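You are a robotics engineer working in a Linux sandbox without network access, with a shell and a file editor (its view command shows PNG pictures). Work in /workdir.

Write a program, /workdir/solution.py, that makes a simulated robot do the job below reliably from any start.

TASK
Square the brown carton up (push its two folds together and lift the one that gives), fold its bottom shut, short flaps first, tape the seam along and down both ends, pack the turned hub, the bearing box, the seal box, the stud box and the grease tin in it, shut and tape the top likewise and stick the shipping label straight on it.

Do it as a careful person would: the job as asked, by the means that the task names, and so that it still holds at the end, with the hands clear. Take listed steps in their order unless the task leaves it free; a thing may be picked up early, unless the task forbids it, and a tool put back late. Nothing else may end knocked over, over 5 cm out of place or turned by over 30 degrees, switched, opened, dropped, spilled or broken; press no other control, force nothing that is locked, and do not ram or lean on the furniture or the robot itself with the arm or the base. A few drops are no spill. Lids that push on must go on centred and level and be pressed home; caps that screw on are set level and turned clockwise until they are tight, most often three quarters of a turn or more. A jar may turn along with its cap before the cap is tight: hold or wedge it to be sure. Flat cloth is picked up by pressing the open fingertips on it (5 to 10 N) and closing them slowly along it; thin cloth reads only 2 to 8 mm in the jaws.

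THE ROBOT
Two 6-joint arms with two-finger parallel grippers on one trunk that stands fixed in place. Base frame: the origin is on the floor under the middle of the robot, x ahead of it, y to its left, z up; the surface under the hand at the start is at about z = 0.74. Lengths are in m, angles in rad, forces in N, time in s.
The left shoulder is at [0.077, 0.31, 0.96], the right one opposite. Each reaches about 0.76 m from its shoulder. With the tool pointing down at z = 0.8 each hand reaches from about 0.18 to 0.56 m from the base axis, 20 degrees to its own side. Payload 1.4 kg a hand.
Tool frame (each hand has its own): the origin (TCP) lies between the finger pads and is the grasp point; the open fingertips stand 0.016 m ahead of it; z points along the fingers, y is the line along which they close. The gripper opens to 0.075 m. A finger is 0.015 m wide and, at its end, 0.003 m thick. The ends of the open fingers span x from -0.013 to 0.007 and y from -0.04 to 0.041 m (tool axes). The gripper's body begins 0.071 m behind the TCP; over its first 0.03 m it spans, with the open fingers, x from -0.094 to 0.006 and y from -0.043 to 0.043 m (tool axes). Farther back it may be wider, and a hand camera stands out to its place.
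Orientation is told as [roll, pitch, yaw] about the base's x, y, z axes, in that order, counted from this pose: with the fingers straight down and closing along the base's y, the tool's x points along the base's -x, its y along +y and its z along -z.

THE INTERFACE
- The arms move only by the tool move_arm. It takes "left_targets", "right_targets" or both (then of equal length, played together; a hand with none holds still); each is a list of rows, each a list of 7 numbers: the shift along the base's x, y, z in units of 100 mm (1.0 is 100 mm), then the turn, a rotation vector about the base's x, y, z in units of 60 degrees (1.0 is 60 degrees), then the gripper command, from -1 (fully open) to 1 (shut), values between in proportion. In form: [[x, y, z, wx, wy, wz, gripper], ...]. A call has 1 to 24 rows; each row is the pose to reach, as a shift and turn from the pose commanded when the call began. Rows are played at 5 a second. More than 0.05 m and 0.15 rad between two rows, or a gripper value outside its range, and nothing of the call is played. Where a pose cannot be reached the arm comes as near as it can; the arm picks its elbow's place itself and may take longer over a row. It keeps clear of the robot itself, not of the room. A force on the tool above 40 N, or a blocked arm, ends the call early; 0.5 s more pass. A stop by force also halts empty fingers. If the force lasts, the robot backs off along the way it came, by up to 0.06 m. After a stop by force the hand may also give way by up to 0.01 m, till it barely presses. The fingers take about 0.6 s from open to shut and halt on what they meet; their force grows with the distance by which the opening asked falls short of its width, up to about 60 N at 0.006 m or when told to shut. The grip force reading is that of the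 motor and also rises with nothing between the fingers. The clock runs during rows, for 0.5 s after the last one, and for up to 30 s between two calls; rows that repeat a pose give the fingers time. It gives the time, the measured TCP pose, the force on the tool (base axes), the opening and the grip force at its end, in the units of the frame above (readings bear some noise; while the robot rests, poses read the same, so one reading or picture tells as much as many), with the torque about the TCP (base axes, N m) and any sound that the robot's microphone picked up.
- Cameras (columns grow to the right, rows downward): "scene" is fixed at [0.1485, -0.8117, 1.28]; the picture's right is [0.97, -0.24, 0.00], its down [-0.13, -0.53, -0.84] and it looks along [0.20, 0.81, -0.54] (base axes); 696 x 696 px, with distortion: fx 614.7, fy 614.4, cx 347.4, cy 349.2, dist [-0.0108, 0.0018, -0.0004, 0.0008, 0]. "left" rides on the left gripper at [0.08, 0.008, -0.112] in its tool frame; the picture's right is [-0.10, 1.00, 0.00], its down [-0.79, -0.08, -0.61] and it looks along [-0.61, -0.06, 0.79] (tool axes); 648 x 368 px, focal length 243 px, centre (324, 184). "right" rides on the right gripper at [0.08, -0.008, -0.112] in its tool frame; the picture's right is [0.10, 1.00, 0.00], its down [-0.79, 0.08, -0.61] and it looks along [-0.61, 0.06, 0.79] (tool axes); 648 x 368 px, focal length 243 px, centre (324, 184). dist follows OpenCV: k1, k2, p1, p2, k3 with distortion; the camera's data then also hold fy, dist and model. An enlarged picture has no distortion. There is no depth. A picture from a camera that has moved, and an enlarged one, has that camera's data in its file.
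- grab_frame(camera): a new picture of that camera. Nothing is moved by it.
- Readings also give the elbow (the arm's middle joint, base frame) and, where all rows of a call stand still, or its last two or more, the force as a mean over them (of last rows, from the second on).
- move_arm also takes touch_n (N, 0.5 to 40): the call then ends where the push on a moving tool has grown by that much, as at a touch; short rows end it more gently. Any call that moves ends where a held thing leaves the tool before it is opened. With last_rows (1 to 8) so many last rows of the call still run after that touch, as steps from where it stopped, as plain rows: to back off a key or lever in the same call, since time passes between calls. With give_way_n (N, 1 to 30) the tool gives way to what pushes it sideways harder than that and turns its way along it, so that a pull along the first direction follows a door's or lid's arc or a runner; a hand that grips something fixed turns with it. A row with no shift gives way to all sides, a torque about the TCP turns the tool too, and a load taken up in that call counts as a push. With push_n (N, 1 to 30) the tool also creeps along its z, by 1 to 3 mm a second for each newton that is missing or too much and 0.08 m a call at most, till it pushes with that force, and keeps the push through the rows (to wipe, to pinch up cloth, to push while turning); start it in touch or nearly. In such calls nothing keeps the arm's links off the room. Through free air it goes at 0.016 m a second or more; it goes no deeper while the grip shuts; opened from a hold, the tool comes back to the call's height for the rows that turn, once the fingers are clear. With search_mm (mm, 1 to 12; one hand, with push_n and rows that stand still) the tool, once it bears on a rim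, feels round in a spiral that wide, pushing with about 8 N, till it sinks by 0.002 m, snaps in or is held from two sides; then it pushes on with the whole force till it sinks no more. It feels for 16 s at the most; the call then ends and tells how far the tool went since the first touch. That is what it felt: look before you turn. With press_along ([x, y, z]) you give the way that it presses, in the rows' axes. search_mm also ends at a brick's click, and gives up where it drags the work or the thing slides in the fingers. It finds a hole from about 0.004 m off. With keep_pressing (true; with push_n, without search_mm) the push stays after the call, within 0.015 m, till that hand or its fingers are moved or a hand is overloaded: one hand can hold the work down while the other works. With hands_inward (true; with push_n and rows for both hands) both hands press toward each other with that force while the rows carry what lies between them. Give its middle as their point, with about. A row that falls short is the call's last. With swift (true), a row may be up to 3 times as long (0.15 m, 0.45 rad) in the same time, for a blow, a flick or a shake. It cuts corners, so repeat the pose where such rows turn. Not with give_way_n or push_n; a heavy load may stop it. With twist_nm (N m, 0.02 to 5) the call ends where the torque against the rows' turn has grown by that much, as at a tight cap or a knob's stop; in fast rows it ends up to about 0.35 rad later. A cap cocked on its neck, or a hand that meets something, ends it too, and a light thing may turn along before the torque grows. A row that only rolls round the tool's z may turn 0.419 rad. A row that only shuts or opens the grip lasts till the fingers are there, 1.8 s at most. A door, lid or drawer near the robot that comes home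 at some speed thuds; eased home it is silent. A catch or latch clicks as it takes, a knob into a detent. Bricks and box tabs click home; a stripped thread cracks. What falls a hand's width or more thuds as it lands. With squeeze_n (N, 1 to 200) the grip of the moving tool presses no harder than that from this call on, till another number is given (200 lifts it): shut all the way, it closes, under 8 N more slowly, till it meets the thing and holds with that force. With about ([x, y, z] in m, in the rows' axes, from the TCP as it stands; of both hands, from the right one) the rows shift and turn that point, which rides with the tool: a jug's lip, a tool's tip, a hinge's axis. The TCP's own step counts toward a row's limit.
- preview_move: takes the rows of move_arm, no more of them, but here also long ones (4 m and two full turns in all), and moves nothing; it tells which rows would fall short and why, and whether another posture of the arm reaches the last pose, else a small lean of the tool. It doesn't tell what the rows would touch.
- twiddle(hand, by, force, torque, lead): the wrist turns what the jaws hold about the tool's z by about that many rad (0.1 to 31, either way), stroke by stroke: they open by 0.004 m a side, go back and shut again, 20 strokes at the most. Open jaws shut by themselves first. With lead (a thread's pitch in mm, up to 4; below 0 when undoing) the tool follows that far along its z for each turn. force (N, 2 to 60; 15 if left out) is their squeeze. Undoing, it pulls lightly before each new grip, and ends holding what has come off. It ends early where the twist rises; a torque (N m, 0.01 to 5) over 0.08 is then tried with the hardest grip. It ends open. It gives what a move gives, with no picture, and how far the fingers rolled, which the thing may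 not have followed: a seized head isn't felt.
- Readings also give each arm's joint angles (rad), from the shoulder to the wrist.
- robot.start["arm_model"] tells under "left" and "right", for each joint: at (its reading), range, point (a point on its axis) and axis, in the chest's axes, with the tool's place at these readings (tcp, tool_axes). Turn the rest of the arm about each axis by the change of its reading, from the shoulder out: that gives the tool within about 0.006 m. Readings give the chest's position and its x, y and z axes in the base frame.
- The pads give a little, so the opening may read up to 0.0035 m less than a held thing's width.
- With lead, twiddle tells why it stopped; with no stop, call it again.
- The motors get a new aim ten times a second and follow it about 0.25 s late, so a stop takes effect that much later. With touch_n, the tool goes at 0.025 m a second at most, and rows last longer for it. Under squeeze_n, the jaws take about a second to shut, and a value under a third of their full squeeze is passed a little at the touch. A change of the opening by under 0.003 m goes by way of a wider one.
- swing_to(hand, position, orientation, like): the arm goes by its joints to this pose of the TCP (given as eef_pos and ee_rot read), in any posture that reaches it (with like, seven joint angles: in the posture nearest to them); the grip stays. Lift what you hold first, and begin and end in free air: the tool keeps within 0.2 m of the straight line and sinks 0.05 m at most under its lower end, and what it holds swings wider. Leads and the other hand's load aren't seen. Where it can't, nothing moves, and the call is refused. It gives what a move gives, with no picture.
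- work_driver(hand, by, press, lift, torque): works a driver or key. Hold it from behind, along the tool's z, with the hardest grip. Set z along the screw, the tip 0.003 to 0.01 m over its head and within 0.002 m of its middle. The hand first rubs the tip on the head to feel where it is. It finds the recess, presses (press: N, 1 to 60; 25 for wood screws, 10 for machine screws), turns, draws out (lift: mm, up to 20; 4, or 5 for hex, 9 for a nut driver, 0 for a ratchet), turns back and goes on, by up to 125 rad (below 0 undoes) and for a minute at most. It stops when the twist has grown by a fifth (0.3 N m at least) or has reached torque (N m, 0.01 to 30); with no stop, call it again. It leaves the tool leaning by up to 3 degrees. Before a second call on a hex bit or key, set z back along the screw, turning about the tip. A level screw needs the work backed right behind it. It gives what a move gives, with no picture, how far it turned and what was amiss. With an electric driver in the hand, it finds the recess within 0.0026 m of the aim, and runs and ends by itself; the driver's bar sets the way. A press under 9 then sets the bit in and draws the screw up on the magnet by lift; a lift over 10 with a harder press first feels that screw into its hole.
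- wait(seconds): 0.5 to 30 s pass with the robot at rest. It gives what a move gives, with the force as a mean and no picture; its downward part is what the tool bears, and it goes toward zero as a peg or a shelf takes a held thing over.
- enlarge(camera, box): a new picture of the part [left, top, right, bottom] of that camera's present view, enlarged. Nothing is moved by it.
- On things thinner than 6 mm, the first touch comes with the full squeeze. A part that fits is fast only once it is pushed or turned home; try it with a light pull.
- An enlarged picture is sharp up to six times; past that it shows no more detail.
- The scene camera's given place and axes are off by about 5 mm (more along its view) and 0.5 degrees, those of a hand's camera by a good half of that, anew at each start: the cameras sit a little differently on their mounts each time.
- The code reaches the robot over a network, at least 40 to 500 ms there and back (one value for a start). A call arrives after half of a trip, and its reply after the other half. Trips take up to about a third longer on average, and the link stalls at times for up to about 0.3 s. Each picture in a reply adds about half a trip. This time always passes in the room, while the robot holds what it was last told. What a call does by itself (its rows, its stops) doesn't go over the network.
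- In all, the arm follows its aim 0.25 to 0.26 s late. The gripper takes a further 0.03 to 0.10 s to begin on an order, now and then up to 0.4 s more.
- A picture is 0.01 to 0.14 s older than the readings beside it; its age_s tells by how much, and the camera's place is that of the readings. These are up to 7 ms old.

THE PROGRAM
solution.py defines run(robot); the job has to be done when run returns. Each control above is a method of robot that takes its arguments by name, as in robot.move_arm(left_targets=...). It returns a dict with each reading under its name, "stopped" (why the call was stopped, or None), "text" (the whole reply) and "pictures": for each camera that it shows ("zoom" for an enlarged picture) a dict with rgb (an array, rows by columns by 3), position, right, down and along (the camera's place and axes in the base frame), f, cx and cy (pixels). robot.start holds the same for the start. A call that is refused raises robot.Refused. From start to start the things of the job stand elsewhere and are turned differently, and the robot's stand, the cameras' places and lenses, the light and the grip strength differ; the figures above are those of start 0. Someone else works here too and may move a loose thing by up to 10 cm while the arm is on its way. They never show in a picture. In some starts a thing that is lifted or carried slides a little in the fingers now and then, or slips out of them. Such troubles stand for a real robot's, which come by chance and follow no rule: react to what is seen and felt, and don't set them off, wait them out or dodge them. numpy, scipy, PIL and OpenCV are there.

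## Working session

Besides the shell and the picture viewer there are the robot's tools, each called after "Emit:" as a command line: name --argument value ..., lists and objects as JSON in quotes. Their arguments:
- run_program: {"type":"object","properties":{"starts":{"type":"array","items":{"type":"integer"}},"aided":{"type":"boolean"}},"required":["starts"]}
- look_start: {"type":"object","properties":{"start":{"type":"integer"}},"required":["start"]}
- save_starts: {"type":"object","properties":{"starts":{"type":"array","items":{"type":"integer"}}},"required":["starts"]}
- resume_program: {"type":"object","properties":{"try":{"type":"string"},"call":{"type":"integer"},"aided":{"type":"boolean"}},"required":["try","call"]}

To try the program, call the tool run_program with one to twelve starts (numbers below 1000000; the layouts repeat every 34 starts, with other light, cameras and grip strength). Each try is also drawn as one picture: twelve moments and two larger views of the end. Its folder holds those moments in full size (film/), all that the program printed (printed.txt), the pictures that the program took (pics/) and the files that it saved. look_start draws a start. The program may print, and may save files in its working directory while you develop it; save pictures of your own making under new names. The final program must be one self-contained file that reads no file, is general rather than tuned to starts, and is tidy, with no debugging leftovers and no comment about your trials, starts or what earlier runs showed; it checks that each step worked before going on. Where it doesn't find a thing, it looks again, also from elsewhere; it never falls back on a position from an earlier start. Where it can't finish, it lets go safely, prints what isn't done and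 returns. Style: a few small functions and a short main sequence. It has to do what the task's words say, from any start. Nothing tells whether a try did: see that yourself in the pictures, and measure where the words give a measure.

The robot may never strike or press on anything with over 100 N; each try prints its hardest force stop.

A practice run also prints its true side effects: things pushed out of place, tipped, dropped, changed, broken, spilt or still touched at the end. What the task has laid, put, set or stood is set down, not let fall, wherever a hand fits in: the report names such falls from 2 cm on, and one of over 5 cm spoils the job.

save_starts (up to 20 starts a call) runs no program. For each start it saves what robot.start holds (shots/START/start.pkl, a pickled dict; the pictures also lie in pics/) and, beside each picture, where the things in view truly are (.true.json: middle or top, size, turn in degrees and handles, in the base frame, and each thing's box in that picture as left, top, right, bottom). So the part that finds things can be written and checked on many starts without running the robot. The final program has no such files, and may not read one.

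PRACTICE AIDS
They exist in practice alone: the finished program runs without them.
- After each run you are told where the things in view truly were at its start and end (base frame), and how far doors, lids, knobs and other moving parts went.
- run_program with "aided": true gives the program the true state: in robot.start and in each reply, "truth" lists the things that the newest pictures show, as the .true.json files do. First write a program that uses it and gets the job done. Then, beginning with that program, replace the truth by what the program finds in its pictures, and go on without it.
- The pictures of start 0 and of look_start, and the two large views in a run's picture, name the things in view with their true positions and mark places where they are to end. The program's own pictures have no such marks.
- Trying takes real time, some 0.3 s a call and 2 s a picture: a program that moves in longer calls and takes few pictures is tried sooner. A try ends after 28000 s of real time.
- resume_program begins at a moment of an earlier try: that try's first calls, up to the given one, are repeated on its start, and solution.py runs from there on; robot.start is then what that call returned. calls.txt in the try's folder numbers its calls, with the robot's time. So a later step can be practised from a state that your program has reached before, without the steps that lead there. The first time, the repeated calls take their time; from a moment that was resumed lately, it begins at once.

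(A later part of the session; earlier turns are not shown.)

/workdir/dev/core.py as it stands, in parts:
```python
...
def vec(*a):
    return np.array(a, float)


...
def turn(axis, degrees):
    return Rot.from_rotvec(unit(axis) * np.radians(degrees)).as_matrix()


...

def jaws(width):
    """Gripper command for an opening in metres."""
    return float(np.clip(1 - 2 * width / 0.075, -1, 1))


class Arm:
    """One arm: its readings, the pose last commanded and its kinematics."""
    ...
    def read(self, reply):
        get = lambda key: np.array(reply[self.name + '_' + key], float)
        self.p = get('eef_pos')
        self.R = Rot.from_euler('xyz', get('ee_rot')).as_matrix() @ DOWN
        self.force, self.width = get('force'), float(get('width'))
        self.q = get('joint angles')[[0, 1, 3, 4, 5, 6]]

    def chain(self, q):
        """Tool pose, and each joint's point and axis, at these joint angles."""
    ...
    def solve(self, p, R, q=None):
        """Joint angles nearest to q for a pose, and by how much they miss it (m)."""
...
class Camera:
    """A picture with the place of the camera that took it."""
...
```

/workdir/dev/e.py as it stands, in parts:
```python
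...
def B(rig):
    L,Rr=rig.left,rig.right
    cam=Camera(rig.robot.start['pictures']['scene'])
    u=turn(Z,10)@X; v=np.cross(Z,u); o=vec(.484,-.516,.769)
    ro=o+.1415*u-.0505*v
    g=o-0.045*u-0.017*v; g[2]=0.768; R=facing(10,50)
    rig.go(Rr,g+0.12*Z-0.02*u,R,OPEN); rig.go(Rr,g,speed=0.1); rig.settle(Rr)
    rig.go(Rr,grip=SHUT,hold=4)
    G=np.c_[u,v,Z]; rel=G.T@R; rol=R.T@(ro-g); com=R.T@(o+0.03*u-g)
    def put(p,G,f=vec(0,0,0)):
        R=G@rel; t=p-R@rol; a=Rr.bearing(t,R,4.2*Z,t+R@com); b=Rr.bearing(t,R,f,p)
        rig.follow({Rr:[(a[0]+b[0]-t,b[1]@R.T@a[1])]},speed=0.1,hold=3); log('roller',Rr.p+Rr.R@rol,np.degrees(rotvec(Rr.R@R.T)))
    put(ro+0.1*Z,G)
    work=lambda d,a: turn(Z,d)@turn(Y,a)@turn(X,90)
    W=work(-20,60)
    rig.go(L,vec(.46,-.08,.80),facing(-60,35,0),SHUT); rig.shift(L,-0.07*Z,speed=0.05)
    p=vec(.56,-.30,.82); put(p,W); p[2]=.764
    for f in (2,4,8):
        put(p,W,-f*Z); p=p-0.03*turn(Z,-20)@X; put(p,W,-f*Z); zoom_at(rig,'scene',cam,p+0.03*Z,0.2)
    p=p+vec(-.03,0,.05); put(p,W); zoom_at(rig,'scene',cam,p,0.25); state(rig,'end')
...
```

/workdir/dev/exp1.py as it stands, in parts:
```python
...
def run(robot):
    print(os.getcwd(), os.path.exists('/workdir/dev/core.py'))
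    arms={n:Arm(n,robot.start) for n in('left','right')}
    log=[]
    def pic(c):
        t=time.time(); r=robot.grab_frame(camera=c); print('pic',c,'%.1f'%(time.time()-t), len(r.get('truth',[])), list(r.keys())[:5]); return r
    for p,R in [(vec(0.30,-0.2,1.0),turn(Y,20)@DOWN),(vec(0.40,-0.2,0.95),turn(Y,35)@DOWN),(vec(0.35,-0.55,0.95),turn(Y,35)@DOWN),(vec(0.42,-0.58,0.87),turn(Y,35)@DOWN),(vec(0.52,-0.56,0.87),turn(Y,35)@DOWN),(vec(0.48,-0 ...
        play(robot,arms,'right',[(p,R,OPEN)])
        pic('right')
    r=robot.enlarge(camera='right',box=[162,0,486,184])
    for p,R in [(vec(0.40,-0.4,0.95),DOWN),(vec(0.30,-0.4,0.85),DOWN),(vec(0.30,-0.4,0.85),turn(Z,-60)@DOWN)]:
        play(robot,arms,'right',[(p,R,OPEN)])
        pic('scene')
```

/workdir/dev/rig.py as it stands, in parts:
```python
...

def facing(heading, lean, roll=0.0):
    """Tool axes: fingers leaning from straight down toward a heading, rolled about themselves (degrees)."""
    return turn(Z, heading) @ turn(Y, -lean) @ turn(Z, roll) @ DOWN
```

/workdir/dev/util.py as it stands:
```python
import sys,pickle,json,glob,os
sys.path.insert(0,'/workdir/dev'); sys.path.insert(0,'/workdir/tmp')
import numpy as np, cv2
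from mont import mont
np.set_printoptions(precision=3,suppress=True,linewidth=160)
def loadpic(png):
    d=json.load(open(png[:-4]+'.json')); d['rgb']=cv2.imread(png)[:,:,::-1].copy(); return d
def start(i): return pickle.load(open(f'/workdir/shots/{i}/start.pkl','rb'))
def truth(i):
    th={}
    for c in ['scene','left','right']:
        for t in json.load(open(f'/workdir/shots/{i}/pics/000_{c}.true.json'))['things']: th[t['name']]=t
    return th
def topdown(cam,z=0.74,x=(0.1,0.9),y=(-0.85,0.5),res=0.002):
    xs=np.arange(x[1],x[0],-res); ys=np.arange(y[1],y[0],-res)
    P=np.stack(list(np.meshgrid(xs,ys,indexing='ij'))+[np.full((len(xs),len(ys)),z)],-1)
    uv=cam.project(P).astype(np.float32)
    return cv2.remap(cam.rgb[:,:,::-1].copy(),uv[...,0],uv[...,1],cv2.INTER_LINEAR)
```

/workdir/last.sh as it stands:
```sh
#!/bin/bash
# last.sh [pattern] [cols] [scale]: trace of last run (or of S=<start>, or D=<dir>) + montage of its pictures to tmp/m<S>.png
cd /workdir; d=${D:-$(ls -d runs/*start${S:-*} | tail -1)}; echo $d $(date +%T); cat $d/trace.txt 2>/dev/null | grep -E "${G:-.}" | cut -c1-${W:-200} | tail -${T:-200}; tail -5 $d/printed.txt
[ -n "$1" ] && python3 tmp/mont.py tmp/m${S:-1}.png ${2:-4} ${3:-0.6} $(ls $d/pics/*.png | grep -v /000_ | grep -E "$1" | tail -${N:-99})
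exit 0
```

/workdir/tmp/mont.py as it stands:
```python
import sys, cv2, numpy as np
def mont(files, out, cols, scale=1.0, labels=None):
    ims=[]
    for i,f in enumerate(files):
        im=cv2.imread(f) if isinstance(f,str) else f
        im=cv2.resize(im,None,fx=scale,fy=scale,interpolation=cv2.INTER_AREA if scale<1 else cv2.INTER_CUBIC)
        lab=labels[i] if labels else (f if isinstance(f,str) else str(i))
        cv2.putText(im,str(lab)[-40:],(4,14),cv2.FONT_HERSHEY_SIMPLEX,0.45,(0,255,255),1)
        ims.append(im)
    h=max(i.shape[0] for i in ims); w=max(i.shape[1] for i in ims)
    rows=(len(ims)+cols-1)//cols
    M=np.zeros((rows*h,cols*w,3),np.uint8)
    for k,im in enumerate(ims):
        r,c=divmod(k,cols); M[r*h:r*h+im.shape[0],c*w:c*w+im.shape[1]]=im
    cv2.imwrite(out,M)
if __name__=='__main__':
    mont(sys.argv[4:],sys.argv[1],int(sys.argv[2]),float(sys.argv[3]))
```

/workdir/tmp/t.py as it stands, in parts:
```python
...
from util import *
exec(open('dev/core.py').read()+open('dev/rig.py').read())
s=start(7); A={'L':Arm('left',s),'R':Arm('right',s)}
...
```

Emit:
run_program --starts '[7,41,75]' --aided true

```text
start 7: the program ran to its end; ended at 42 s after 25 calls; force stops 0; side effects: kit carton front bottom is still touched; picture: runs/014_start7/film.png
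truly, at the start (base frame, m): brown carton middle [0.45, -0.125, 0.742], turned -90.0 degrees; turned hub middle [0.49, 0.199, 0.755], turned 74.0 degrees; brown carton inside top [0.41, -0.125, 0.818], turned -90.0 degrees; bearing box middle [0.346, 0.024, 0.75], turned 169.0 degrees; seal box middle [0.321, 0.172, 0.751], turned 34.0 degrees; stud box middle [0.478, 0.04, 0.754], turned -144.0 degrees; grease tin middle [0.338, 0.253, 0.753], turned -25.0 degrees; shipping label middle [0.568, 0.11, 0.815], turned -90.0 degrees; brown carton left bottom flap middle [0.37, -0.095, 0.748], turned to 0.0 degrees (shut 90.0, open 0.0); brown carton front bottom flap middle [0.366, -0.125, 0.742], turned to 0.0 degrees (shut 90.0, open 0.0); brown carton left wall middle [0.45, -0.095, 0.748], turned to 2.0 degrees (shut 90.0, open 0.0); brown carton back bottom flap middle [0.366, -0.275, 0.751], turned to 0.0 degrees (shut 90.0, open 0.0); brown carton right bottom flap middle [0.37, -0.305, 0.744], turned to -0.0 degrees (shut 90.0, open 0.0); brown carton back wall middle [0.45, -0.275, 0.751], turned to 178.0 degrees (shut 90.0, open 0.0); brown carton left top flap middle [0.53, -0.095, 0.748], turned to 0.0 degrees (shut 90.0, open 0.0); brown carton front top flap middle [0.534, -0.125, 0.742], turned to 0.0 degrees (shut 90.0, open 0.0)
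truly, at the end (base frame, m): brown carton middle [0.466, -0.123, 0.742], turned -93.0 degrees; turned hub middle [0.49, 0.199, 0.755], turned 74.0 degrees; brown carton inside top [0.426, -0.121, 0.819], turned -93.0 degrees; bearing box middle [0.346, 0.024, 0.75], turned 169.0 degrees; seal box middle [0.321, 0.172, 0.751], turned 34.0 degrees; stud box middle [0.478, 0.04, 0.754], turned -144.0 degrees; grease tin middle [0.338, 0.253, 0.753], turned -25.0 degrees; shipping label middle [0.568, 0.11, 0.815], turned -90.0 degrees; brown carton front bottom flap middle [0.382, -0.118, 0.742], turned to -0.1 degrees (shut 90.0, open 0.0); brown carton left bottom flap middle [0.388, -0.088, 0.749], turned to 0.2 degrees (shut 90.0, open 0.0); brown carton left wall middle [0.467, -0.093, 0.749], turned to 2.4 degrees (shut 90.0, open 0.0); brown carton right wall middle [0.456, -0.303, 0.745], turned to 2.4 degrees (shut 90.0, open 0.0); brown carton back bottom flap middle [0.374, -0.268, 0.752], turned to 0.1 degrees (shut 90.0, open 0.0); brown carton back wall middle [0.458, -0.273, 0.752], turned to 177.6 degrees (shut 90.0, open 0.0); brown carton right bottom flap middle [0.376, -0.298, 0.745], turned to 0.1 degrees (shut 90.0, open 0.0); brown carton right top flap middle [0.536, -0.307, 0.745], turned to -0.0 degrees (shut 90.0, open 0.0)
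truly, parts that move: brown carton left bottom flap turns from 90 (shut) to 0 (open) degrees: 0 at the start, 0 to 0.2 on the way, 0.2 at the end; brown carton front bottom flap turns from 90 (shut) to 0 (open) degrees: 0 at the start, -0.1 to 0 on the way, -0.1 at the end; brown carton left wall turns from 90 (shut) to 0 (open) degrees: 2 at the start, 2 to 2.4 on the way, 2.4 at the end; brown carton back bottom flap turns from 90 (shut) to 0 (open) degrees: 0 at the start, 0 to 0.1 on the way, 0.1 at the end; brown carton right bottom flap turns from 90 (shut) to 0 (open) degrees: -0 at the start, -0 to 0.1 on the way, 0.1 at the end; brown carton back wall turns from 90 (shut) to 0 (open) degrees: 178 at the start, 177.6 to 178 on the way, 177.6 at the end; brown carton left top flap turns from 90 (shut) to 0 (open) degrees: 0 at the start, 0 to 0 on the way, 0 at the end; brown carton front top flap turns from 90 (shut) to 0 (open) degrees: 0 at the start, 0 to 0 on the way, 0 at the end

start 41: the program ran to its end; ended at 49 s after 23 calls; force stops 0; side effects: kit carton front bottom is still touched; picture: runs/014_start41/film.png
truly, at the start (base frame, m): brown carton middle [0.45, -0.125, 0.742], turned -90.0 degrees; turned hub middle [0.49, 0.199, 0.755], turned 74.0 degrees; brown carton inside top [0.41, -0.125, 0.818], turned -90.0 degrees; bearing box middle [0.346, 0.024, 0.75], turned 169.0 degrees; seal box middle [0.321, 0.172, 0.751], turned 34.0 degrees; stud box middle [0.478, 0.04, 0.754], turned -144.0 degrees; grease tin middle [0.338, 0.253, 0.753], turned -25.0 degrees; shipping label middle [0.568, 0.11, 0.815], turned -90.0 degrees; brown carton left bottom flap middle [0.37, -0.095, 0.748], turned to 0.0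 degrees (shut 90.0, open 0.0); brown carton front bottom flap middle [0.366, -0.125, 0.742], turned to 0.0 degrees (shut 90.0, open 0.0); brown carton back bottom flap middle [0.366, -0.275, 0.751], turned to 0.0 degrees (shut 90.0, open 0.0); brown carton left wall middle [0.45, -0.095, 0.748], turned to 2.0 degrees (shut 90.0, open 0.0); brown carton right bottom flap middle [0.37, -0.305, 0.744], turned to -0.0 degrees (shut 90.0, open 0.0); brown carton back wall middle [0.45, -0.275, 0.751], turned to 178.0 degrees (shut 90.0, open 0.0); brown carton right wall middle [0.45, -0.305, 0.744], turned to 2.0 degrees (shut 90.0, open 0.0); brown carton left top flap middle [0.53, -0.095, 0.748], turned to 0.0 degrees (shut 90.0, open 0.0)
truly, at the end (base frame, m): brown carton middle [0.463, -0.125, 0.742], turned -93.0 degrees; turned hub middle [0.49, 0.199, 0.755], turned 74.0 degrees; brown carton inside top [0.423, -0.123, 0.818], turned -93.0 degrees; bearing box middle [0.346, 0.027, 0.75], turned 171.0 degrees; seal box middle [0.321, 0.172, 0.751], turned 34.0 degrees; stud box middle [0.478, 0.04, 0.754], turned -144.0 degrees; grease tin middle [0.338, 0.253, 0.753], turned -25.0 degrees; shipping label middle [0.568, 0.11, 0.815], turned -90.0 degrees; brown carton front bottom flap middle [0.379, -0.12, 0.742], turned to -0.1 degrees (shut 90.0, open 0.0); brown carton left bottom flap middle [0.387, -0.046, 0.812], turned to 1.4 degrees (shut 90.0, open 0.0); brown carton right wall middle [0.455, -0.263, 0.811], turned to 65.0 degrees (shut 90.0, open 0.0); brown carton right bottom flap middle [0.375, -0.259, 0.811], turned to -0.0 degrees (shut 90.0, open 0.0); brown carton back bottom flap middle [0.376, -0.183, 0.881], turned to -0.0 degrees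 (shut 90.0, open 0.0); brown carton right top flap middle [0.535, -0.268, 0.811], turned to -0.0 degrees (shut 90.0, open 0.0); brown carton left wall middle [0.467, -0.05, 0.812], turned to 65.0 degrees (shut 90.0, open 0.0); brown carton back wall middle [0.459, -0.188, 0.881], turned to 115.0 degrees (shut 90.0, open 0.0)
truly, parts that move: brown carton left bottom flap turns from 90 (shut) to 0 (open) degrees: 0 at the start, 0 to 3.4 on the way, 1.4 at the end; brown carton front bottom flap turns from 90 (shut) to 0 (open) degrees: 0 at the start, -0.1 to 0 on the way, -0.1 at the end; brown carton back bottom flap turns from 90 (shut) to 0 (open) degrees: 0 at the start, 0 to 0 on the way, -0 at the end; brown carton left wall turns from 90 (shut) to 0 (open) degrees: 2 at the start, 2 to 68.6 on the way, 65 at the end; brown carton right bottom flap turns from 90 (shut) to 0 (open) degrees: -0 at the start, -0 to -0 on the way, -0 at the end; brown carton back wall turns from 90 (shut) to 0 (open) degrees: 178 at the start, 54.8 to 178 on the way, 115 at the end; brown carton right wall turns from 90 (shut) to 0 (open) degrees: 2 at the start, 2 to 125.2 on the way, 65 at the end; brown carton left top flap turns from 90 (shut) to 0 (open) degrees: 0 at the start, 0 to 0 on the way, 0 at the end

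start 75: the program ran to its end; ended at 35 s after 22 calls; force stops 0; side effects: kit carton left is still touched; kit gun is still touched; picture: runs/014_start75/film.png
truly, at the start (base frame, m): brown carton middle [0.45, -0.125, 0.742], turned -90.0 degrees; turned hub middle [0.49, 0.199, 0.755], turned 74.0 degrees; brown carton inside top [0.41, -0.125, 0.818], turned -90.0 degrees; bearing box middle [0.346, 0.024, 0.75], turned 169.0 degrees; seal box middle [0.321, 0.172, 0.751], turned 34.0 degrees; stud box middle [0.478, 0.04, 0.754], turned -144.0 degrees; grease tin middle [0.338, 0.253, 0.753], turned -25.0 degrees; shipping label middle [0.568, 0.11, 0.815], turned -90.0 degrees; brown carton left bottom flap middle [0.37, -0.095, 0.748], turned to 0.0 degrees (shut 90.0, open 0.0); brown carton front bottom flap middle [0.366, -0.125, 0.742], turned to 0.0 degrees (shut 90.0, open 0.0); brown carton left wall middle [0.45, -0.095, 0.748], turned to 2.0 degrees (shut 90.0, open 0.0); brown carton back bottom flap middle [0.366, -0.275, 0.751], turned to 0.0 degrees (shut 90.0, open 0.0); brown carton right bottom flap middle [0.37, -0.305, 0.744], turned to -0.0 degrees (shut 90.0, open 0.0); brown carton back wall middle [0.45, -0.275, 0.751], turned to 178.0 degrees (shut 90.0, open 0.0); brown carton left top flap middle [0.53, -0.095, 0.748], turned to 0.0 degrees (shut 90.0, open 0.0); brown carton right wall middle [0.45, -0.305, 0.744], turned to 2.0 degrees (shut 90.0, open 0.0)
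truly, at the end (base frame, m): brown carton middle [0.468, -0.143, 0.742], turned -91.0 degrees; turned hub middle [0.49, 0.199, 0.755], turned 74.0 degrees; brown carton inside top [0.428, -0.142, 0.818], turned -91.0 degrees; bearing box middle [0.346, 0.024, 0.75], turned 169.0 degrees; seal box middle [0.321, 0.172, 0.751], turned 34.0 degrees; stud box middle [0.478, 0.04, 0.754], turned -144.0 degrees; grease tin middle [0.338, 0.253, 0.753], turned -25.0 degrees; shipping label middle [0.568, 0.11, 0.815], turned -90.0 degrees; brown carton left wall middle [0.468, -0.113, 0.748], turned to 2.0 degrees (shut 90.0, open 0.0); brown carton left top flap middle [0.548, -0.115, 0.748], turned to 0.0 degrees (shut 90.0, open 0.0); red tape gun middle [0.42, -0.262, 0.957], turned -20.0 degrees; brown carton front top flap middle [0.551, -0.145, 0.742], turned to 0.1 degrees (shut 90.0, open 0.0); brown carton left bottom flap middle [0.388, -0.111, 0.748], turned to 0.0 degrees (shut 90.0, open 0.0); brown carton front bottom flap middle [0.384, -0.141, 0.742], turned to 0.0 degrees (shut 90.0, open 0.0); brown carton back wall middle [0.464, -0.293, 0.751], turned to 178.0 degrees (shut 90.0, open 0.0); brown carton back top flap middle [0.548, -0.295, 0.751], turned to 0.4 degrees (shut 90.0, open 0.0)
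truly, parts that move: brown carton left bottom flap turns from 90 (shut) to 0 (open) degrees: 0 at the start, 0 to 0 on the way, 0 at the end; brown carton front bottom flap turns from 90 (shut) to 0 (open) degrees: 0 at the start, 0 to 0 on the way, 0 at the end; brown carton left wall turns from 90 (shut) to 0 (open) degrees: 2 at the start, 2 to 2 on the way, 2 at the end; brown carton back bottom flap turns from 90 (shut) to 0 (open) degrees: 0 at the start, 0 to 0 on the way, 0 at the end; brown carton right bottom flap turns from 90 (shut) to 0 (open) degrees: -0 at the start, -0 to -0 on the way, -0 at the end; brown carton back wall turns from 90 (shut) to 0 (open) degrees: 178 at the start, 178 to 178 on the way, 178 at the end; brown carton left top flap turns from 90 (shut) to 0 (open) degrees: 0 at the start, 0 to 0 on the way, 0 at the end; brown carton right wall turns from 90 (shut) to 0 (open) degrees: 2 at the start, 2 to 2 on the way, 2 at the end
```

```bash
cd /workdir; for s in 7 41; do S=$s G='##|reach|table|name' ./last.sh; done; S=75 ./last.sh zoom 4 0.55
```

```text
runs/014_start7 13:30:12
table [ 0.312 -0.141  0.745]
## 010 press front [0.466, -0.127, 0.742] yaw -94.0 tilt 0 bbf=0.0 bw=178.0 fbf=-0.1 lbf=0.2 lw=2.0 rbf=-0.0 rw=2.0
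## 019 65 front [0.466, -0.123, 0.742] yaw -93.0 tilt 0 bbf=0.1 btf=0.1 bw=177.6 fbf=-0.1 lbf=0.2 lw=2.4 rbf=0.1 rw=2.4
## 021 105 front [0.466, -0.123, 0.742] yaw -93.0 tilt 0 bbf=0.1 btf=0.1 bw=177.6 fbf=-0.1 lbf=0.2 lw=2.4 rbf=0.1 rw=2.4
## 023 back front [0.466, -0.123, 0.742] yaw -93.0 tilt 0 bbf=0.1 btf=0.1 bw=177.6 fbf=-0.1 lbf=0.2 lw=2.4 rbf=0.1 rw=2.4
## 025 free front [0.466, -0.123, 0.742] yaw -93.0 tilt 0 bbf=0.1 bw=177.6 fbf=-0.1 lbf=0.2 lw=2.4 rbf=0.1 rtf=-0.0 rw=2.4
## 028 free 10s front [0.466, -0.123, 0.742] yaw -93.0 tilt 0 bbf=0.1 bw=177.6 fbf=-0.1 lbf=0.2 lw=2.4 rbf=0.1 rtf=-0.0 rw=2.4
runs/014_start41 13:30:12
table [ 0.312 -0.14   0.745]
## 010 press front [0.463, -0.127, 0.742] yaw -94.0 tilt 0 bbf=0.0 bw=178.0 fbf=-0.1 lbf=0.2 lw=2.0 rbf=-0.0 rw=2.0
## 017 65 front [0.463, -0.125, 0.742] yaw -93.0 tilt 0 bbf=0.0 btf=0.0 bw=112.5 fbf=-0.1 lbf=0.2 rbf=-0.0 rtf=-0.0 rw=67.5
## 019 125 front [0.463, -0.125, 0.742] yaw -93.0 tilt 0 bbf=-0.0 btf=0.0 bw=54.8 fbf=-0.1 lbf=3.4 rbf=-0.0 rtf=-0.0 rw=125.2
## 021 back front [0.463, -0.125, 0.742] yaw -93.0 tilt 0 bbf=-0.0 bw=111.4 fbf=-0.1 lbf=1.4 lw=68.6 rbf=-0.0 rtf=-0.0 rw=68.6
## 023 free front [0.463, -0.125, 0.742] yaw -93.0 tilt 0 bbf=-0.0 bw=115.0 fbf=-0.1 lbf=1.4 lw=65.0 rbf=-0.0 rtf=-0.0 rw=65.0
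## 026 free 10s front [0.463, -0.125, 0.742] yaw -93.0 tilt 0 bbf=-0.0 bw=115.0 fbf=-0.1 lbf=1.4 lw=65.0 rbf=-0.0 rtf=-0.0 rw=65.0
runs/014_start75 13:30:12
R t3 p 422,-543,886 e -1,1,-2 d 0,0,0 F 0,2,0 w75.0 
R t5 p 442,-541,770 e -1,-1,2 d 0,0,0 F -1,0,1 w75.0 
R t6 p 442,-540,766 e -1,1,-2 d 0,0,0 F -1,2,0 w75.0 
R t7 p 444,-542,768 e 1,-1,0 d 0,0,0 F -1,1,0 w75.0 
R t8 p 444,-541,768 e 1,0,0 d 0,0,0 F 0,-1,1 w75.0 
R t10 p 443,-542,767 e 0,-1,-1 d 0,0,0 F 0,0,0 w21.7 
R t12 p 443,-541,864 e -17,5,-31 d 2,6,-1 F -1,1,-4 w21.7 
roller [ 0.632 -0.54   0.865] [ 0.076 -0.006  0.401]
L t15 p 460,-79,800 e 0,1,0 d 0,0,0 F -3,3,0 w0.0 
L t17 p 480,-96,772 e 20,-16,42 d -4,-4,0 F -3,4,10 w0.0 
R t21 p 502,-278,996 e -7,-3,-31 d -1,7,-2 F 0,0,-5 w21.7 
roller [ 0.561 -0.302  0.818] [-0.312  0.074 -0.192]
R t24 p 498,-277,944 e -6,-1,-13 d 0,3,-1 F 2,0,-1 w21.7 
roller [ 0.558 -0.301  0.765] [-0.201  0.175 -0.301]
R t25 p 475,-267,942 e -2,-2,-14 d -1,2,-1 F 1,-1,-2 w21.7 
roller [ 0.537 -0.292  0.765] [-0.493 -0.846  0.008]
R t27 p 473,-267,942 e 4,-1,-2 d -1,-1,0 F 1,0,0 w21.7 
roller [ 0.535 -0.292  0.765] [-0.617 -0.708 -0.24 ]
R t29 p 444,-256,942 e 3,-1,-1 d -1,-1,0 F 2,-1,0 w21.7 
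roller [ 0.505 -0.281  0.765] [-0.517 -0.415 -0.051]
R t30 p 441,-257,942 e 17,-1,20 d 0,-7,1 F 0,-1,4 w21.7 
roller [ 0.501 -0.283  0.764] [-0.708 -0.04  -0.141]
R t32 p 412,-248,941 e 16,-1,19 d 0,-7,1 F 1,0,3 w21.7 
roller [ 0.473 -0.273  0.764] [-0.703 -0.137 -0.033]
R t35 p 388,-246,989 e -8,-2,-27 d 0,6,-2 F 0,0,-4 w21.7 
roller [ 0.448 -0.27   0.811] [-0.129 -0.156 -0.18 ]
## 027 end front [0.468, -0.143, 0.742] yaw -91.0 tilt 0 btf=0.4 bw=178.0 fbf=0.0 ftf=0.1 lbf=0.0 ltf=0.0 lw=2.0
```

View /workdir/tmp/m75.png

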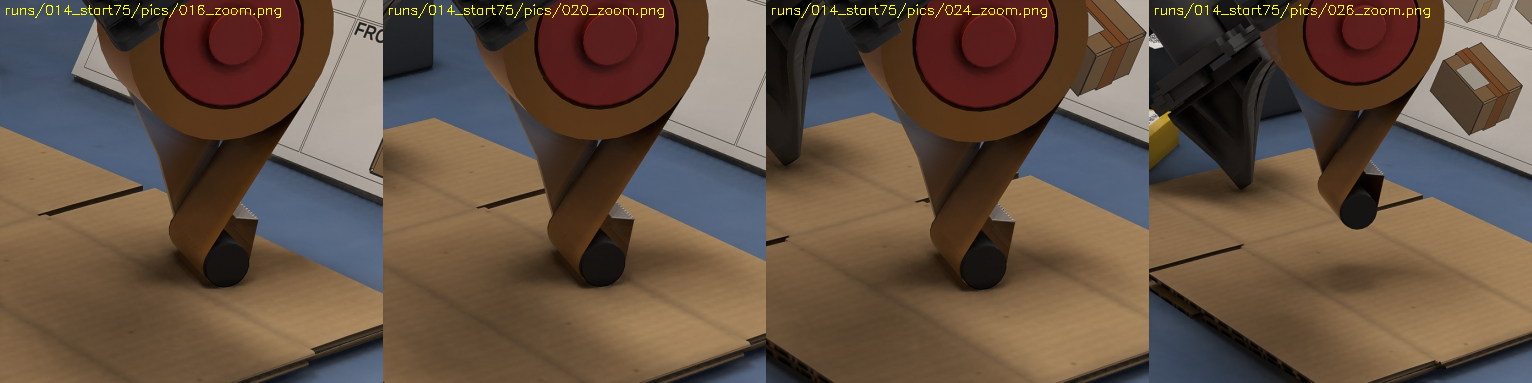

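```bash
cd /workdir; S=7 ./last.sh | head -22; S=41 ./last.sh | sed -n 9,30p
```

```text
runs/014_start7 13:30:20
R t2 p 420,-405,875 e -2,-1,-1 d 0,0,0 F -1,2,0 w0.0 
L t6 p 304,-143,782 e 0,-3,3 d -1,0,0 F 0,2,1 w0.0 
L t8 p 304,-142,759 e 1,-1,15 d 0,0,0 F -2,2,4 w0.0 
table [ 0.312 -0.141  0.745]
L t9 p 304,-136,770 e -1,6,-9 d 1,0,0 F 0,-2,-1 w0.0 
L t10 p 303,-134,760 e 0,2,-2 d 0,0,0 F 1,-4,-2 w0.0 
L t12 p 332,-133,765 e -1,1,1 d 0,0,0 F 0,1,-1 w0.0 
L t14 p 329,-134,759 e 20,-17,43 d -3,-6,0 F 0,0,10 w0.0 
## 010 press front [0.466, -0.127, 0.742] yaw -94.0 tilt 0 bbf=0.0 bw=178.0 fbf=-0.1 lbf=0.2 lw=2.0 rbf=-0.0 rw=2.0
R t16 p 437,-406,774 e 0,-2,3 d 0,0,0 F 0,0,2 w0.0 
R t16 p 435,-403,769 e -2,1,-2 d 0,0,0 F 0,1,0 w0.0 
R t17 p 439,-403,771 e 2,1,0 d 0,0,0 F -2,1,1 w0.0 
R t18 p 436,-403,769 e -1,1,-2 d 0,0,0 F 1,-1,-1 w0.0 
R t19 p 434,-402,756 e 2,0,5 d 0,0,0 F 0,0,6 w0.0 
R t20 p 437,-388,756 e 10,-28,6 d -5,-2,-2 F 1,-7,3 w0.0 
R t24 p 438,-285,887 e 0,1,-5 d 0,1,0 F 1,0,-1 w0.0 
## 019 65 front [0.466, -0.123, 0.742] yaw -93.0 tilt 0 bbf=0.1 btf=0.1 bw=177.6 fbf=-0.1 lbf=0.2 lw=2.4 rbf=0.1 rw=2.4
R t27 p 434,-196,889 e 1,0,1 d 0,0,0 F -1,0,0 w0.0 
## 021 105 front [0.466, -0.123, 0.742] yaw -93.0 tilt 0 bbf=0.1 btf=0.1 bw=177.6 fbf=-0.1 lbf=0.2 lw=2.4 rbf=0.1 rw=2.4
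R t29 p 435,-300,876 e 1,1,-1 d 0,0,0 F 0,1,1 w0.0 
## 023 back front [0.466, -0.123, 0.742] yaw -93.0 tilt 0 bbf=0.1 btf=0.1 bw=177.6 fbf=-0.1 lbf=0.2 lw=2.4 rbf=0.1 rw=2.4
L t16 p 326,-134,759 e 19,-17,43 d -3,-6,0 F 0,1,10 w0.0 
## 010 press front [0.463, -0.127, 0.742] yaw -94.0 tilt 0 bbf=0.0 bw=178.0 fbf=-0.1 lbf=0.2 lw=2.0 rbf=-0.0 rw=2.0
R t18 p 436,-404,772 e 2,-1,1 d 0,0,0 F 0,0,0 w0.2 
R t19 p 434,-405,771 e 0,-1,0 d 0,0,0 F 0,0,0 w0.2 
R t20 p 429,-404,756 e 0,-1,5 d 0,0,0 F -1,0,7 w0.2 
R t22 p 430,-388,756 e 6,-29,6 d -5,-2,-2 F -2,-6,4 w0.2 
R t26 p 438,-297,890 e 3,-10,-2 d -2,-1,-1 F 0,-2,-1 w0.2 
## 017 65 front [0.463, -0.125, 0.742] yaw -93.0 tilt 0 bbf=0.0 btf=0.0 bw=112.5 fbf=-0.1 lbf=0.2 rbf=-0.0 rtf=-0.0 rw=67.5
R t30 p 432,-158,870 e 1,-7,2 d -1,0,-1 F 1,-1,1 w0.2 
## 019 125 front [0.463, -0.125, 0.742] yaw -93.0 tilt 0 bbf=-0.0 btf=0.0 bw=54.8 fbf=-0.1 lbf=3.4 rbf=-0.0 rtf=-0.0 rw=125.2
R t34 p 429,-300,876 e -2,1,-1 d 0,0,0 F -1,1,0 w0.2 
## 021 back front [0.463, -0.125, 0.742] yaw -93.0 tilt 0 bbf=-0.0 bw=111.4 fbf=-0.1 lbf=1.4 lw=68.6 rbf=-0.0 rtf=-0.0 rw=68.6
R t36 p 430,-355,880 e -1,2,0 d 0,0,0 F 0,0,-1 w0.2 
## 023 free front [0.463, -0.125, 0.742] yaw -93.0 tilt 0 bbf=-0.0 bw=115.0 fbf=-0.1 lbf=1.4 lw=65.0 rbf=-0.0 rtf=-0.0 rw=65.0
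## 026 free 10s front [0.463, -0.125, 0.742] yaw -93.0 tilt 0 bbf=-0.0 bw=115.0 fbf=-0.1 lbf=1.4 lw=65.0 rbf=-0.0 rtf=-0.0 rw=65.0
```

```bash
cd /workdir
cat > tmp/reach.py <<'EOF'
import sys; sys.path.insert(0,'/workdir/dev')
from util import *; from core import *
A=Arm('right',start(7))
def gunpose(roller,d,a,beta,gu=-.045):
    G=turn(Z,d)@turn(Y,a)@turn(X,90); rel=facing(0,beta)
    return roller-G@vec(.1415-gu,-.0335,0),G@rel
def margin(p,R):
    best=-9
    w=p-0.2*R[:,2]; h=np.arctan2(w[1]+.3,w[0]-.06)
    q,m=A.solve(p,R,vec(h,.3,1.8,0.3,1.3,0.8))
    if m>1e-3: return -m*10,q
    return float(np.min(np.minimum(q-A.limits[:,0],A.limits[:,1]-q))),q
if __name__=='__main__':
  for beta in (50,30):
   for d in (0,-20,-40,-60):
    print('beta',beta,'d',d,' rows x=.34...58, cols y=-.35..0.05; min margin rad x10 (top .92 / .845)')
    for cx in np.arange(.34,.59,.06):
      row=''
      for cy in np.arange(-.35,.06,.08):
        cell=[]
        for top in (.92,.845):
          D=turn(Z,d)@X; c=vec(cx,cy,top); m=9
          for s,z,a in ((.117,-.045,83),(-.117,-.045,35),(.117,.012,75),(-.117,.012,40),(0,.012,60)):
            m=min(m,margin(*gunpose(c+s*D+z*Z,d,a,beta))[0])
            if m<0: break
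          cell.append('%2d'%(m*10) if m>0 else ' .')
        row+=' '+'/'.join(cell)
      print('%.2f'%cx,row)
EOF
time python3 tmp/reach.py
```

```text
beta 50 d 0  rows x=.34...58, cols y=-.35..0.05; min margin rad x10 (top .92 / .845)Traceback (most recent call last):
  File "/workdir/tmp/reach.py", line 24, in <module>
    m=min(m,margin(*gunpose(c+s*D+z*Z,d,a,beta))[0])
                    ~~~~~~~^^^^^^^^^^^^^^^^^^^^
  File "/workdir/tmp/reach.py", line 5, in gunpose
    G=turn(Z,d)@turn(Y,a)@turn(X,90); rel=facing(0,beta)
                                          ^^^^^^
NameError: name 'facing' is not defined

real	0m0.363s
user	0m0.444s
sys	0m0.050s
```

```bash
cd /workdir; cat > tmp/lay.py <<'EOF'
import sys; sys.path.insert(0,'/workdir/dev')
from util import *; from core import *
ims=[]
for i in range(34):
    s=start(i); c=Camera(s['pictures']['scene']); im=topdown(c,0.745,(0.12,0.84),(-0.75,0.42),0.0045)
    for x in (.2,.4,.6): r=int((.84-x)/.0045); im[r,::4]=255
    for y in (0,-.3): k=int((.42-y)/.0045); im[::4,k]=255
    cv2.putText(im,str(i),(2,14),0,.5,(0,255,255),1); ims.append(im)
ims+=[ims[0]*0]*2
cv2.imwrite('tmp/a.png',np.vstack([np.hstack(ims[k:k+6]) for k in range(0,36,6)]))
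EOF
python3 tmp/lay.py
```

```text
(no output)
```

View /workdir/tmp/a.png

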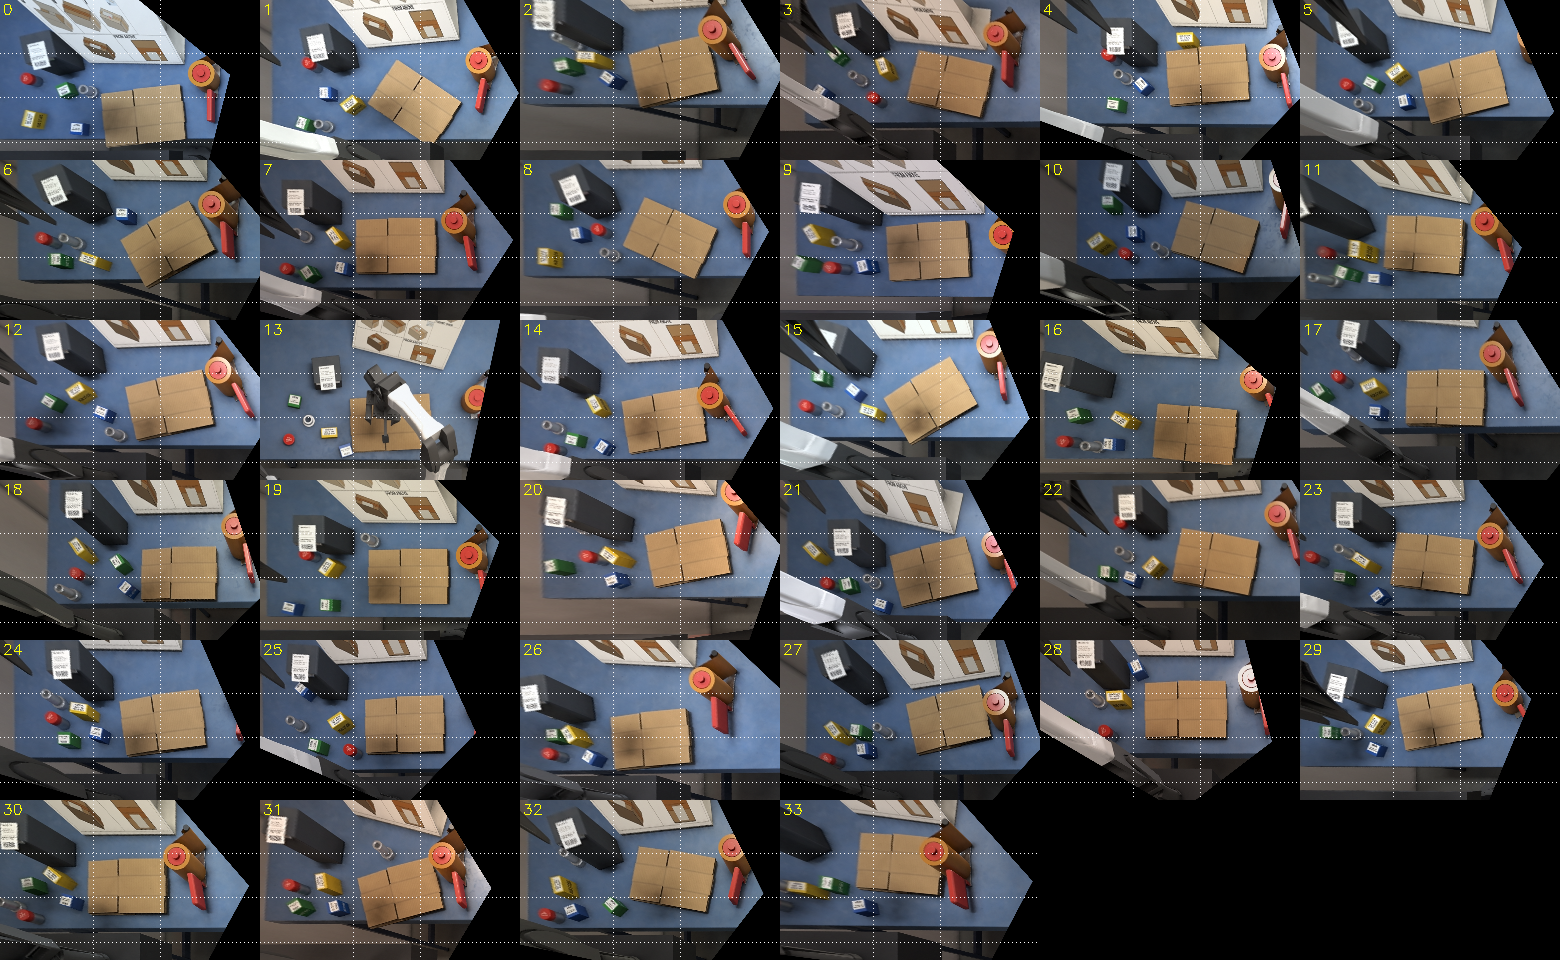

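```bash
cd /workdir; python3 - <<'EOF'
s=open('dev/rig.py').read(); a=s.index('def facing'); f=s[a:]
open('dev/rig.py','w').write(s[:a].rstrip()+'\n')
c=open('dev/core.py').read()
c=c.replace('def jaws(width):',f.strip()+'\n\n\ndef jaws(width):')
open('dev/core.py','w').write(c)
EOF
time python3 tmp/reach.py
```

```text
beta 50 d 0  rows x=.34...58, cols y=-.35..0.05; min margin rad x10 (top .92 / .845)
0.34   ./ .  ./ .  ./ .  ./ .  ./ .  ./ .
0.40   ./ .  ./ .  ./ .  ./ .  ./ .  ./ .
0.46   ./ .  ./ .  ./ .  ./ .  ./ .  ./ .
0.52   ./ .  ./ .  ./ .  ./ .  ./ .  ./ .
0.58   ./ .  ./ .  ./ .  ./ .  ./ .  ./ .
beta 50 d -20  rows x=.34...58, cols y=-.35..0.05; min margin rad x10 (top .92 / .845)
0.34   ./ .  ./ .  ./ .  ./ .  ./ .  ./ .
0.40   ./ .  ./ .  ./ .  ./ .  ./ .  ./ .
0.46   ./ .  ./ .  ./ .  ./ .  ./ .  ./ .
0.52   ./ .  ./ .  ./ .  ./ .  ./ .  ./ .
0.58   ./ .  ./ .  ./ .  ./ .  ./ .  ./ .
beta 50 d -40  rows x=.34...58, cols y=-.35..0.05; min margin rad x10 (top .92 / .845)
0.34   ./ .  ./ .  ./ .  ./ .  ./ .  ./ .
0.40   ./ .  ./ .  ./ .  ./ .  ./ .  ./ .
0.46   ./ .  ./ .  ./ .  ./ .  ./ .  ./ .
0.52   ./ .  ./ .  ./ .  ./ .  ./ .  ./ .
0.58   ./ .  ./ .  ./ .  ./ .  ./ .  ./ .
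beta 50 d -60  rows x=.34...58, cols y=-.35..0.05; min margin rad x10 (top .92 / .845)
0.34   ./ .  ./ .  ./ .  ./ .  ./ .  ./ .
0.40   ./ .  ./ .  ./ .  ./ .  ./ .  ./ .
0.46   ./ .  ./ .  ./ .  ./ .  ./ .  ./ .
0.52   ./ .  ./ .  ./ .  ./ .  ./ .  ./ .
0.58   ./ .  ./ .  ./ .  ./ .  ./ .  ./ .
beta 30 d 0  rows x=.34...58, cols y=-.35..0.05; min margin rad x10 (top .92 / .845)
0.34   ./ .  ./ .  ./ .  ./ .  ./ .  ./ .
0.40   ./ .  ./ .  ./ .  ./ .  ./ .  ./ .
0.46   ./ .  ./ .  ./ .  ./ .  ./ .  ./ .
0.52   ./ .  ./ .  ./ .  ./ .  ./ .  ./ .
0.58   ./ .  ./ .  ./ .  ./ .  ./ .  ./ .
beta 30 d -20  rows x=.34...58, cols y=-.35..0.05; min margin rad x10 (top .92 / .845)
0.34   ./ .  ./ .  ./ .  ./ .  ./ .  ./ .
0.40   ./ .  ./ .  ./ .  ./ .  ./ .  ./ .
0.46   ./ .  0/ .  ./ .  ./ .  ./ .  ./ .
0.52   ./ .  ./ .  ./ .  ./ .  ./ .  ./ .
0.58   ./ .  ./ .  ./ .  ./ .  ./ .  ./ .
beta 30 d -40  rows x=.34...58, cols y=-.35..0.05; min margin rad x10 (top .92 / .845)
0.34   ./ .  ./ .  ./ .  ./ .  ./ .  ./ .
0.40   ./ .  ./ .  ./ .  ./ .  ./ .  ./ .
0.46   0/ .  ./ .  ./ .  ./ .  ./ .  ./ .
0.52   0/ .  ./ .  ./ .  ./ .  ./ .  ./ .
0.58   ./ .  ./ .  ./ .  ./ .  ./ .  ./ .
beta 30 d -60  rows x=.34...58, cols y=-.35..0.05; min margin rad x10 (top .92 / .845)
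0.34   ./ .  ./ .  ./ .  ./ .  ./ .  ./ .
0.40   ./ .  ./ .  ./ .  ./ .  ./ .  ./ .
0.46   ./ .  ./ .  ./ .  ./ .  ./ .  ./ .
0.52   ./ .  ./ .  ./ .  ./ .  ./ .  ./ .
0.58   ./ .  ./ .  ./ .  ./ .  ./ .  ./ .
real	0m3.366s
user	0m3.544s
sys	0m0.024s
```

```bash
cd /workdir; cat > dev/ik.py <<'EOF'
# offline vectorised analytic IK
import numpy as np
LIM=np.array([[-2.58309,3.01942],[-1.53589,2.05949],[0.03491,3.05433],[-1.53589,1.53589],[0.03491,3.10669],[-2.05949,2.05949]])
def ik(p,R,side=-1):
    p=np.asarray(p,float);R=np.asarray(R,float); x=R[...,0]; z=R[...,2]
    W=p-.1665*z-.0437*x; dx=W[...,0]-.06; dy=W[...,1]-side*.3
    q1=np.arctan2(dy,dx); r=np.hypot(dx,dy)
    e=np.stack([np.cos(q1),np.sin(q1),0*q1],-1); n=np.stack([-np.sin(q1),np.cos(q1),0*q1],-1)
    zr=(z*e).sum(-1); zn=(z*n).sum(-1); zz=z[...,2]
    pitch=np.arctan2(-zz,zr); q5=np.pi/2+np.arcsin(np.clip(zn,-1,1))
    ar=r-.0738*np.cos(pitch)-.02; az=W[...,2]-.96+.0738*np.sin(pitch)
    l1,l2=.264,.2522; D=np.hypot(ar,az); c=(D*D-l1*l1-l2*l2)/(2*l1*l2); out=np.abs(c)>1
    b=np.arccos(np.clip(c,-1,1)); up=np.arctan2(az,ar)+np.arctan2(l2*np.sin(b),l1+l2*np.cos(b))
    q2=np.pi/2-up; q3=b+.2402; q4=pitch-(q2+q3-np.pi/2)
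    a5=np.sin(pitch)[...,None]*e+np.cos(pitch)[...,None]*np.array([0,0,1.]); 
    q6=np.arctan2((np.cross(a5,-x)*z).sum(-1),(a5*-x).sum(-1))
    q=np.stack([q1,q2,q3,q4,q5,q6],-1)
    m=np.minimum(q-LIM[:,0],LIM[:,1]-q); mm=np.where(out,-1,m.min(-1))
    return q,mm,m.argmin(-1),W
EOF
python3 - <<'EOF'
import sys; sys.path.insert(0,'/workdir/dev')
from util import *; from core import *; from ik import ik
A=Arm('right',start(7))
for q in ([.3,.2,1.7,.9,1.2,.5],[-.4,.6,2.2,-.4,2.3,-1.5]):
    p,R=A.chain(np.array(q))[:2]; print(ik(p,R)[0],q)
EOF
```

```text
[0.301 0.199 1.701 0.9   1.941 0.501] [0.3, 0.2, 1.7, 0.9, 1.2, 0.5]
[-0.4    0.599  2.201 -0.4    0.842 -1.5  ] [-0.4, 0.6, 2.2, -0.4, 2.3, -1.5]
```

```bash
cd /workdir; sed -i 's|q5=np.pi/2+np.arcsin|q5=np.pi/2-np.arcsin|' dev/ik.py; cat > tmp/reach.py <<'EOF'
import sys; sys.path.insert(0,'/workdir/dev')
from util import *; from core import *; from ik import ik
def gunpose(roller,d,a,beta,rev=0,gu=-.045):
    G=turn(Z,d)@turn(Y,a)@turn(X,90); rel=facing(0,beta,180*rev)
    return roller-G@vec(.1415-gu,-.0335,0),G@rel
if __name__=='__main__':
  xs=np.arange(.32,.62,.02); ys=np.arange(-.5,.3,.02); C=np.stack(np.meshgrid(xs,ys,indexing='ij'),-1)
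  for side in (-1,1):
   for rev in (0,1):
    for beta in (-30,0,15,30,50,70):
     out=[]
     for d in range(-180,180,15):
      D=turn(Z,d)@X; M=[]
      for top in (.92,.845):
        c=np.concatenate([C,np.full(C.shape[:2]+(1,),top)],-1); m=9
        for s,z,a in ((.117,-.04,80),(-.117,-.04,35),(.117,.012,70),(-.117,.012,38),(0,.012,55)):
            p,R=gunpose(c+s*D+z*Z,d,a,beta,rev); m=np.minimum(m,ik(p,np.broadcast_to(R,p.shape+(3,)),side)[1])
        M.append(m)
      m=np.minimum(*M); k=np.unravel_index(m.argmax(),m.shape)
      if m.max()>0.02: out.append('d%d m%.2f n%d @%.2f,%.2f'%(d,m.max(),(m>.05).sum(),*C[k]))
     print('side',side,'rev',rev,'beta',beta,' | '.join(out))
EOF
time python3 tmp/reach.py
```

```text
side -1 rev 0 beta -30 
side -1 rev 0 beta 0 
side -1 rev 0 beta 15 d-15 m0.05 n0 @0.42,-0.24 | d15 m0.05 n0 @0.38,-0.06
side -1 rev 0 beta 30 d-15 m0.02 n0 @0.44,-0.26 | d0 m0.02 n0 @0.40,-0.16 | d15 m0.05 n0 @0.36,-0.08
side -1 rev 0 beta 50 
side -1 rev 0 beta 70 
side -1 rev 1 beta -30 d-60 m0.07 n1 @0.60,0.12 | d-45 m0.44 n28 @0.60,0.20 | d-30 m0.37 n29 @0.48,0.28 | d-15 m0.12 n6 @0.42,0.28
side -1 rev 1 beta 0 d-180 m0.03 n0 @0.32,-0.50 | d-165 m0.17 n14 @0.42,-0.50 | d-150 m0.34 n38 @0.48,-0.50 | d-135 m0.50 n88 @0.54,-0.50 | d-120 m0.60 n164 @0.60,-0.50 | d-105 m0.59 n226 @0.60,-0.42 | d-90 m0.57 n262 @0.60,-0.28 | d-75 m0.64 n271 @0.60,-0.04 | d-60 m0.77 n260 @0.60,0.04 | d-45 m0.86 n251 @0.58,0.14 | d-30 m0.87 n225 @0.46,0.26 | d-15 m0.61 n119 @0.32,0.28 | d0 m0.38 n42 @0.32,0.28 | d15 m0.12 n3 @0.32,0.24
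side -1 rev 1 beta 15 d-150 m0.17 n10 @0.38,-0.50 | d-135 m0.33 n50 @0.48,-0.50 | d-120 m0.54 n121 @0.58,-0.50 | d-105 m0.77 n206 @0.60,-0.50 | d-90 m0.79 n281 @0.60,-0.40 | d-75 m0.78 n326 @0.60,-0.24 | d-60 m0.84 n335 @0.60,-0.10 | d-45 m0.91 n325 @0.58,0.06 | d-30 m0.90 n275 @0.46,0.18 | d-15 m0.92 n160 @0.34,0.26 | d0 m0.62 n63 @0.32,0.24 | d15 m0.32 n8 @0.32,0.18
side -1 rev 1 beta 30 d-135 m0.23 n3 @0.32,-0.50 | d-120 m0.37 n40 @0.48,-0.50 | d-105 m0.58 n113 @0.60,-0.50 | d-90 m0.78 n196 @0.58,-0.50 | d-75 m0.81 n268 @0.58,-0.40 | d-60 m0.80 n300 @0.58,-0.28 | d-45 m0.83 n283 @0.56,-0.14 | d-30 m0.82 n231 @0.50,-0.02 | d-15 m0.80 n148 @0.40,0.12 | d0 m0.78 n58 @0.32,0.16 | d15 m0.17 n4 @0.32,0.10
side -1 rev 1 beta 50 d-105 m0.23 n13 @0.40,-0.50 | d-90 m0.49 n63 @0.44,-0.50 | d-75 m0.48 n103 @0.50,-0.36 | d-60 m0.49 n118 @0.50,-0.26 | d-45 m0.48 n121 @0.46,-0.20 | d-30 m0.49 n118 @0.42,-0.04 | d-15 m0.48 n78 @0.34,0.04 | d0 m0.38 n32 @0.32,-0.02 | d15 m0.10 n4 @0.32,-0.06
side -1 rev 1 beta 70 
side 1 rev 0 beta -30 
side 1 rev 0 beta 0 
side 1 rev 0 beta 15 d-60 m0.06 n1 @0.36,0.08
side 1 rev 0 beta 30 
side 1 rev 0 beta 50 
side 1 rev 0 beta 70 
side 1 rev 1 beta -30 d-165 m0.10 n1 @0.32,-0.34 | d-150 m0.45 n30 @0.38,-0.36 | d-135 m0.44 n45 @0.56,-0.24 | d-120 m0.31 n19 @0.60,-0.16
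side 1 rev 1 beta 0 d-180 m0.37 n22 @0.32,-0.10 | d-165 m0.64 n89 @0.32,-0.24 | d-150 m0.86 n204 @0.38,-0.28 | d-135 m0.86 n317 @0.50,-0.22 | d-120 m0.79 n355 @0.60,-0.12 | d-105 m0.59 n254 @0.60,0.18 | d-90 m0.50 n139 @0.60,0.28 | d-75 m0.27 n45 @0.60,0.28 | d-60 m0.08 n2 @0.60,0.28
side 1 rev 1 beta 15 d-165 m0.42 n13 @0.32,-0.14 | d-150 m0.84 n109 @0.32,-0.28 | d-135 m0.91 n224 @0.42,-0.22 | d-120 m0.90 n325 @0.54,-0.10 | d-105 m0.88 n317 @0.60,0.04 | d-90 m0.79 n235 @0.60,0.20 | d-75 m0.66 n141 @0.60,0.28 | d-60 m0.46 n59 @0.60,0.28 | d-45 m0.23 n7 @0.60,0.28
side 1 rev 1 beta 30 d-150 m0.50 n15 @0.32,-0.18 | d-135 m0.73 n97 @0.32,-0.20 | d-120 m0.82 n173 @0.34,-0.14 | d-105 m0.80 n237 @0.48,-0.04 | d-90 m0.81 n225 @0.54,0.06 | d-75 m0.81 n159 @0.58,0.20 | d-60 m0.68 n91 @0.58,0.28 | d-45 m0.27 n21 @0.36,0.28 | d-30 m0.12 n1 @0.40,0.28
side 1 rev 1 beta 50 d-135 m0.26 n3 @0.32,-0.12 | d-120 m0.49 n33 @0.32,-0.06 | d-105 m0.48 n65 @0.40,0.02 | d-90 m0.49 n94 @0.44,0.10 | d-75 m0.48 n100 @0.50,0.24 | d-60 m0.48 n59 @0.46,0.28 | d-45 m0.36 n23 @0.40,0.28 | d-30 m0.12 n2 @0.40,0.28
side 1 rev 1 beta 70 
real	0m2.686s
user	0m2.737s
sys	0m0.048s
```

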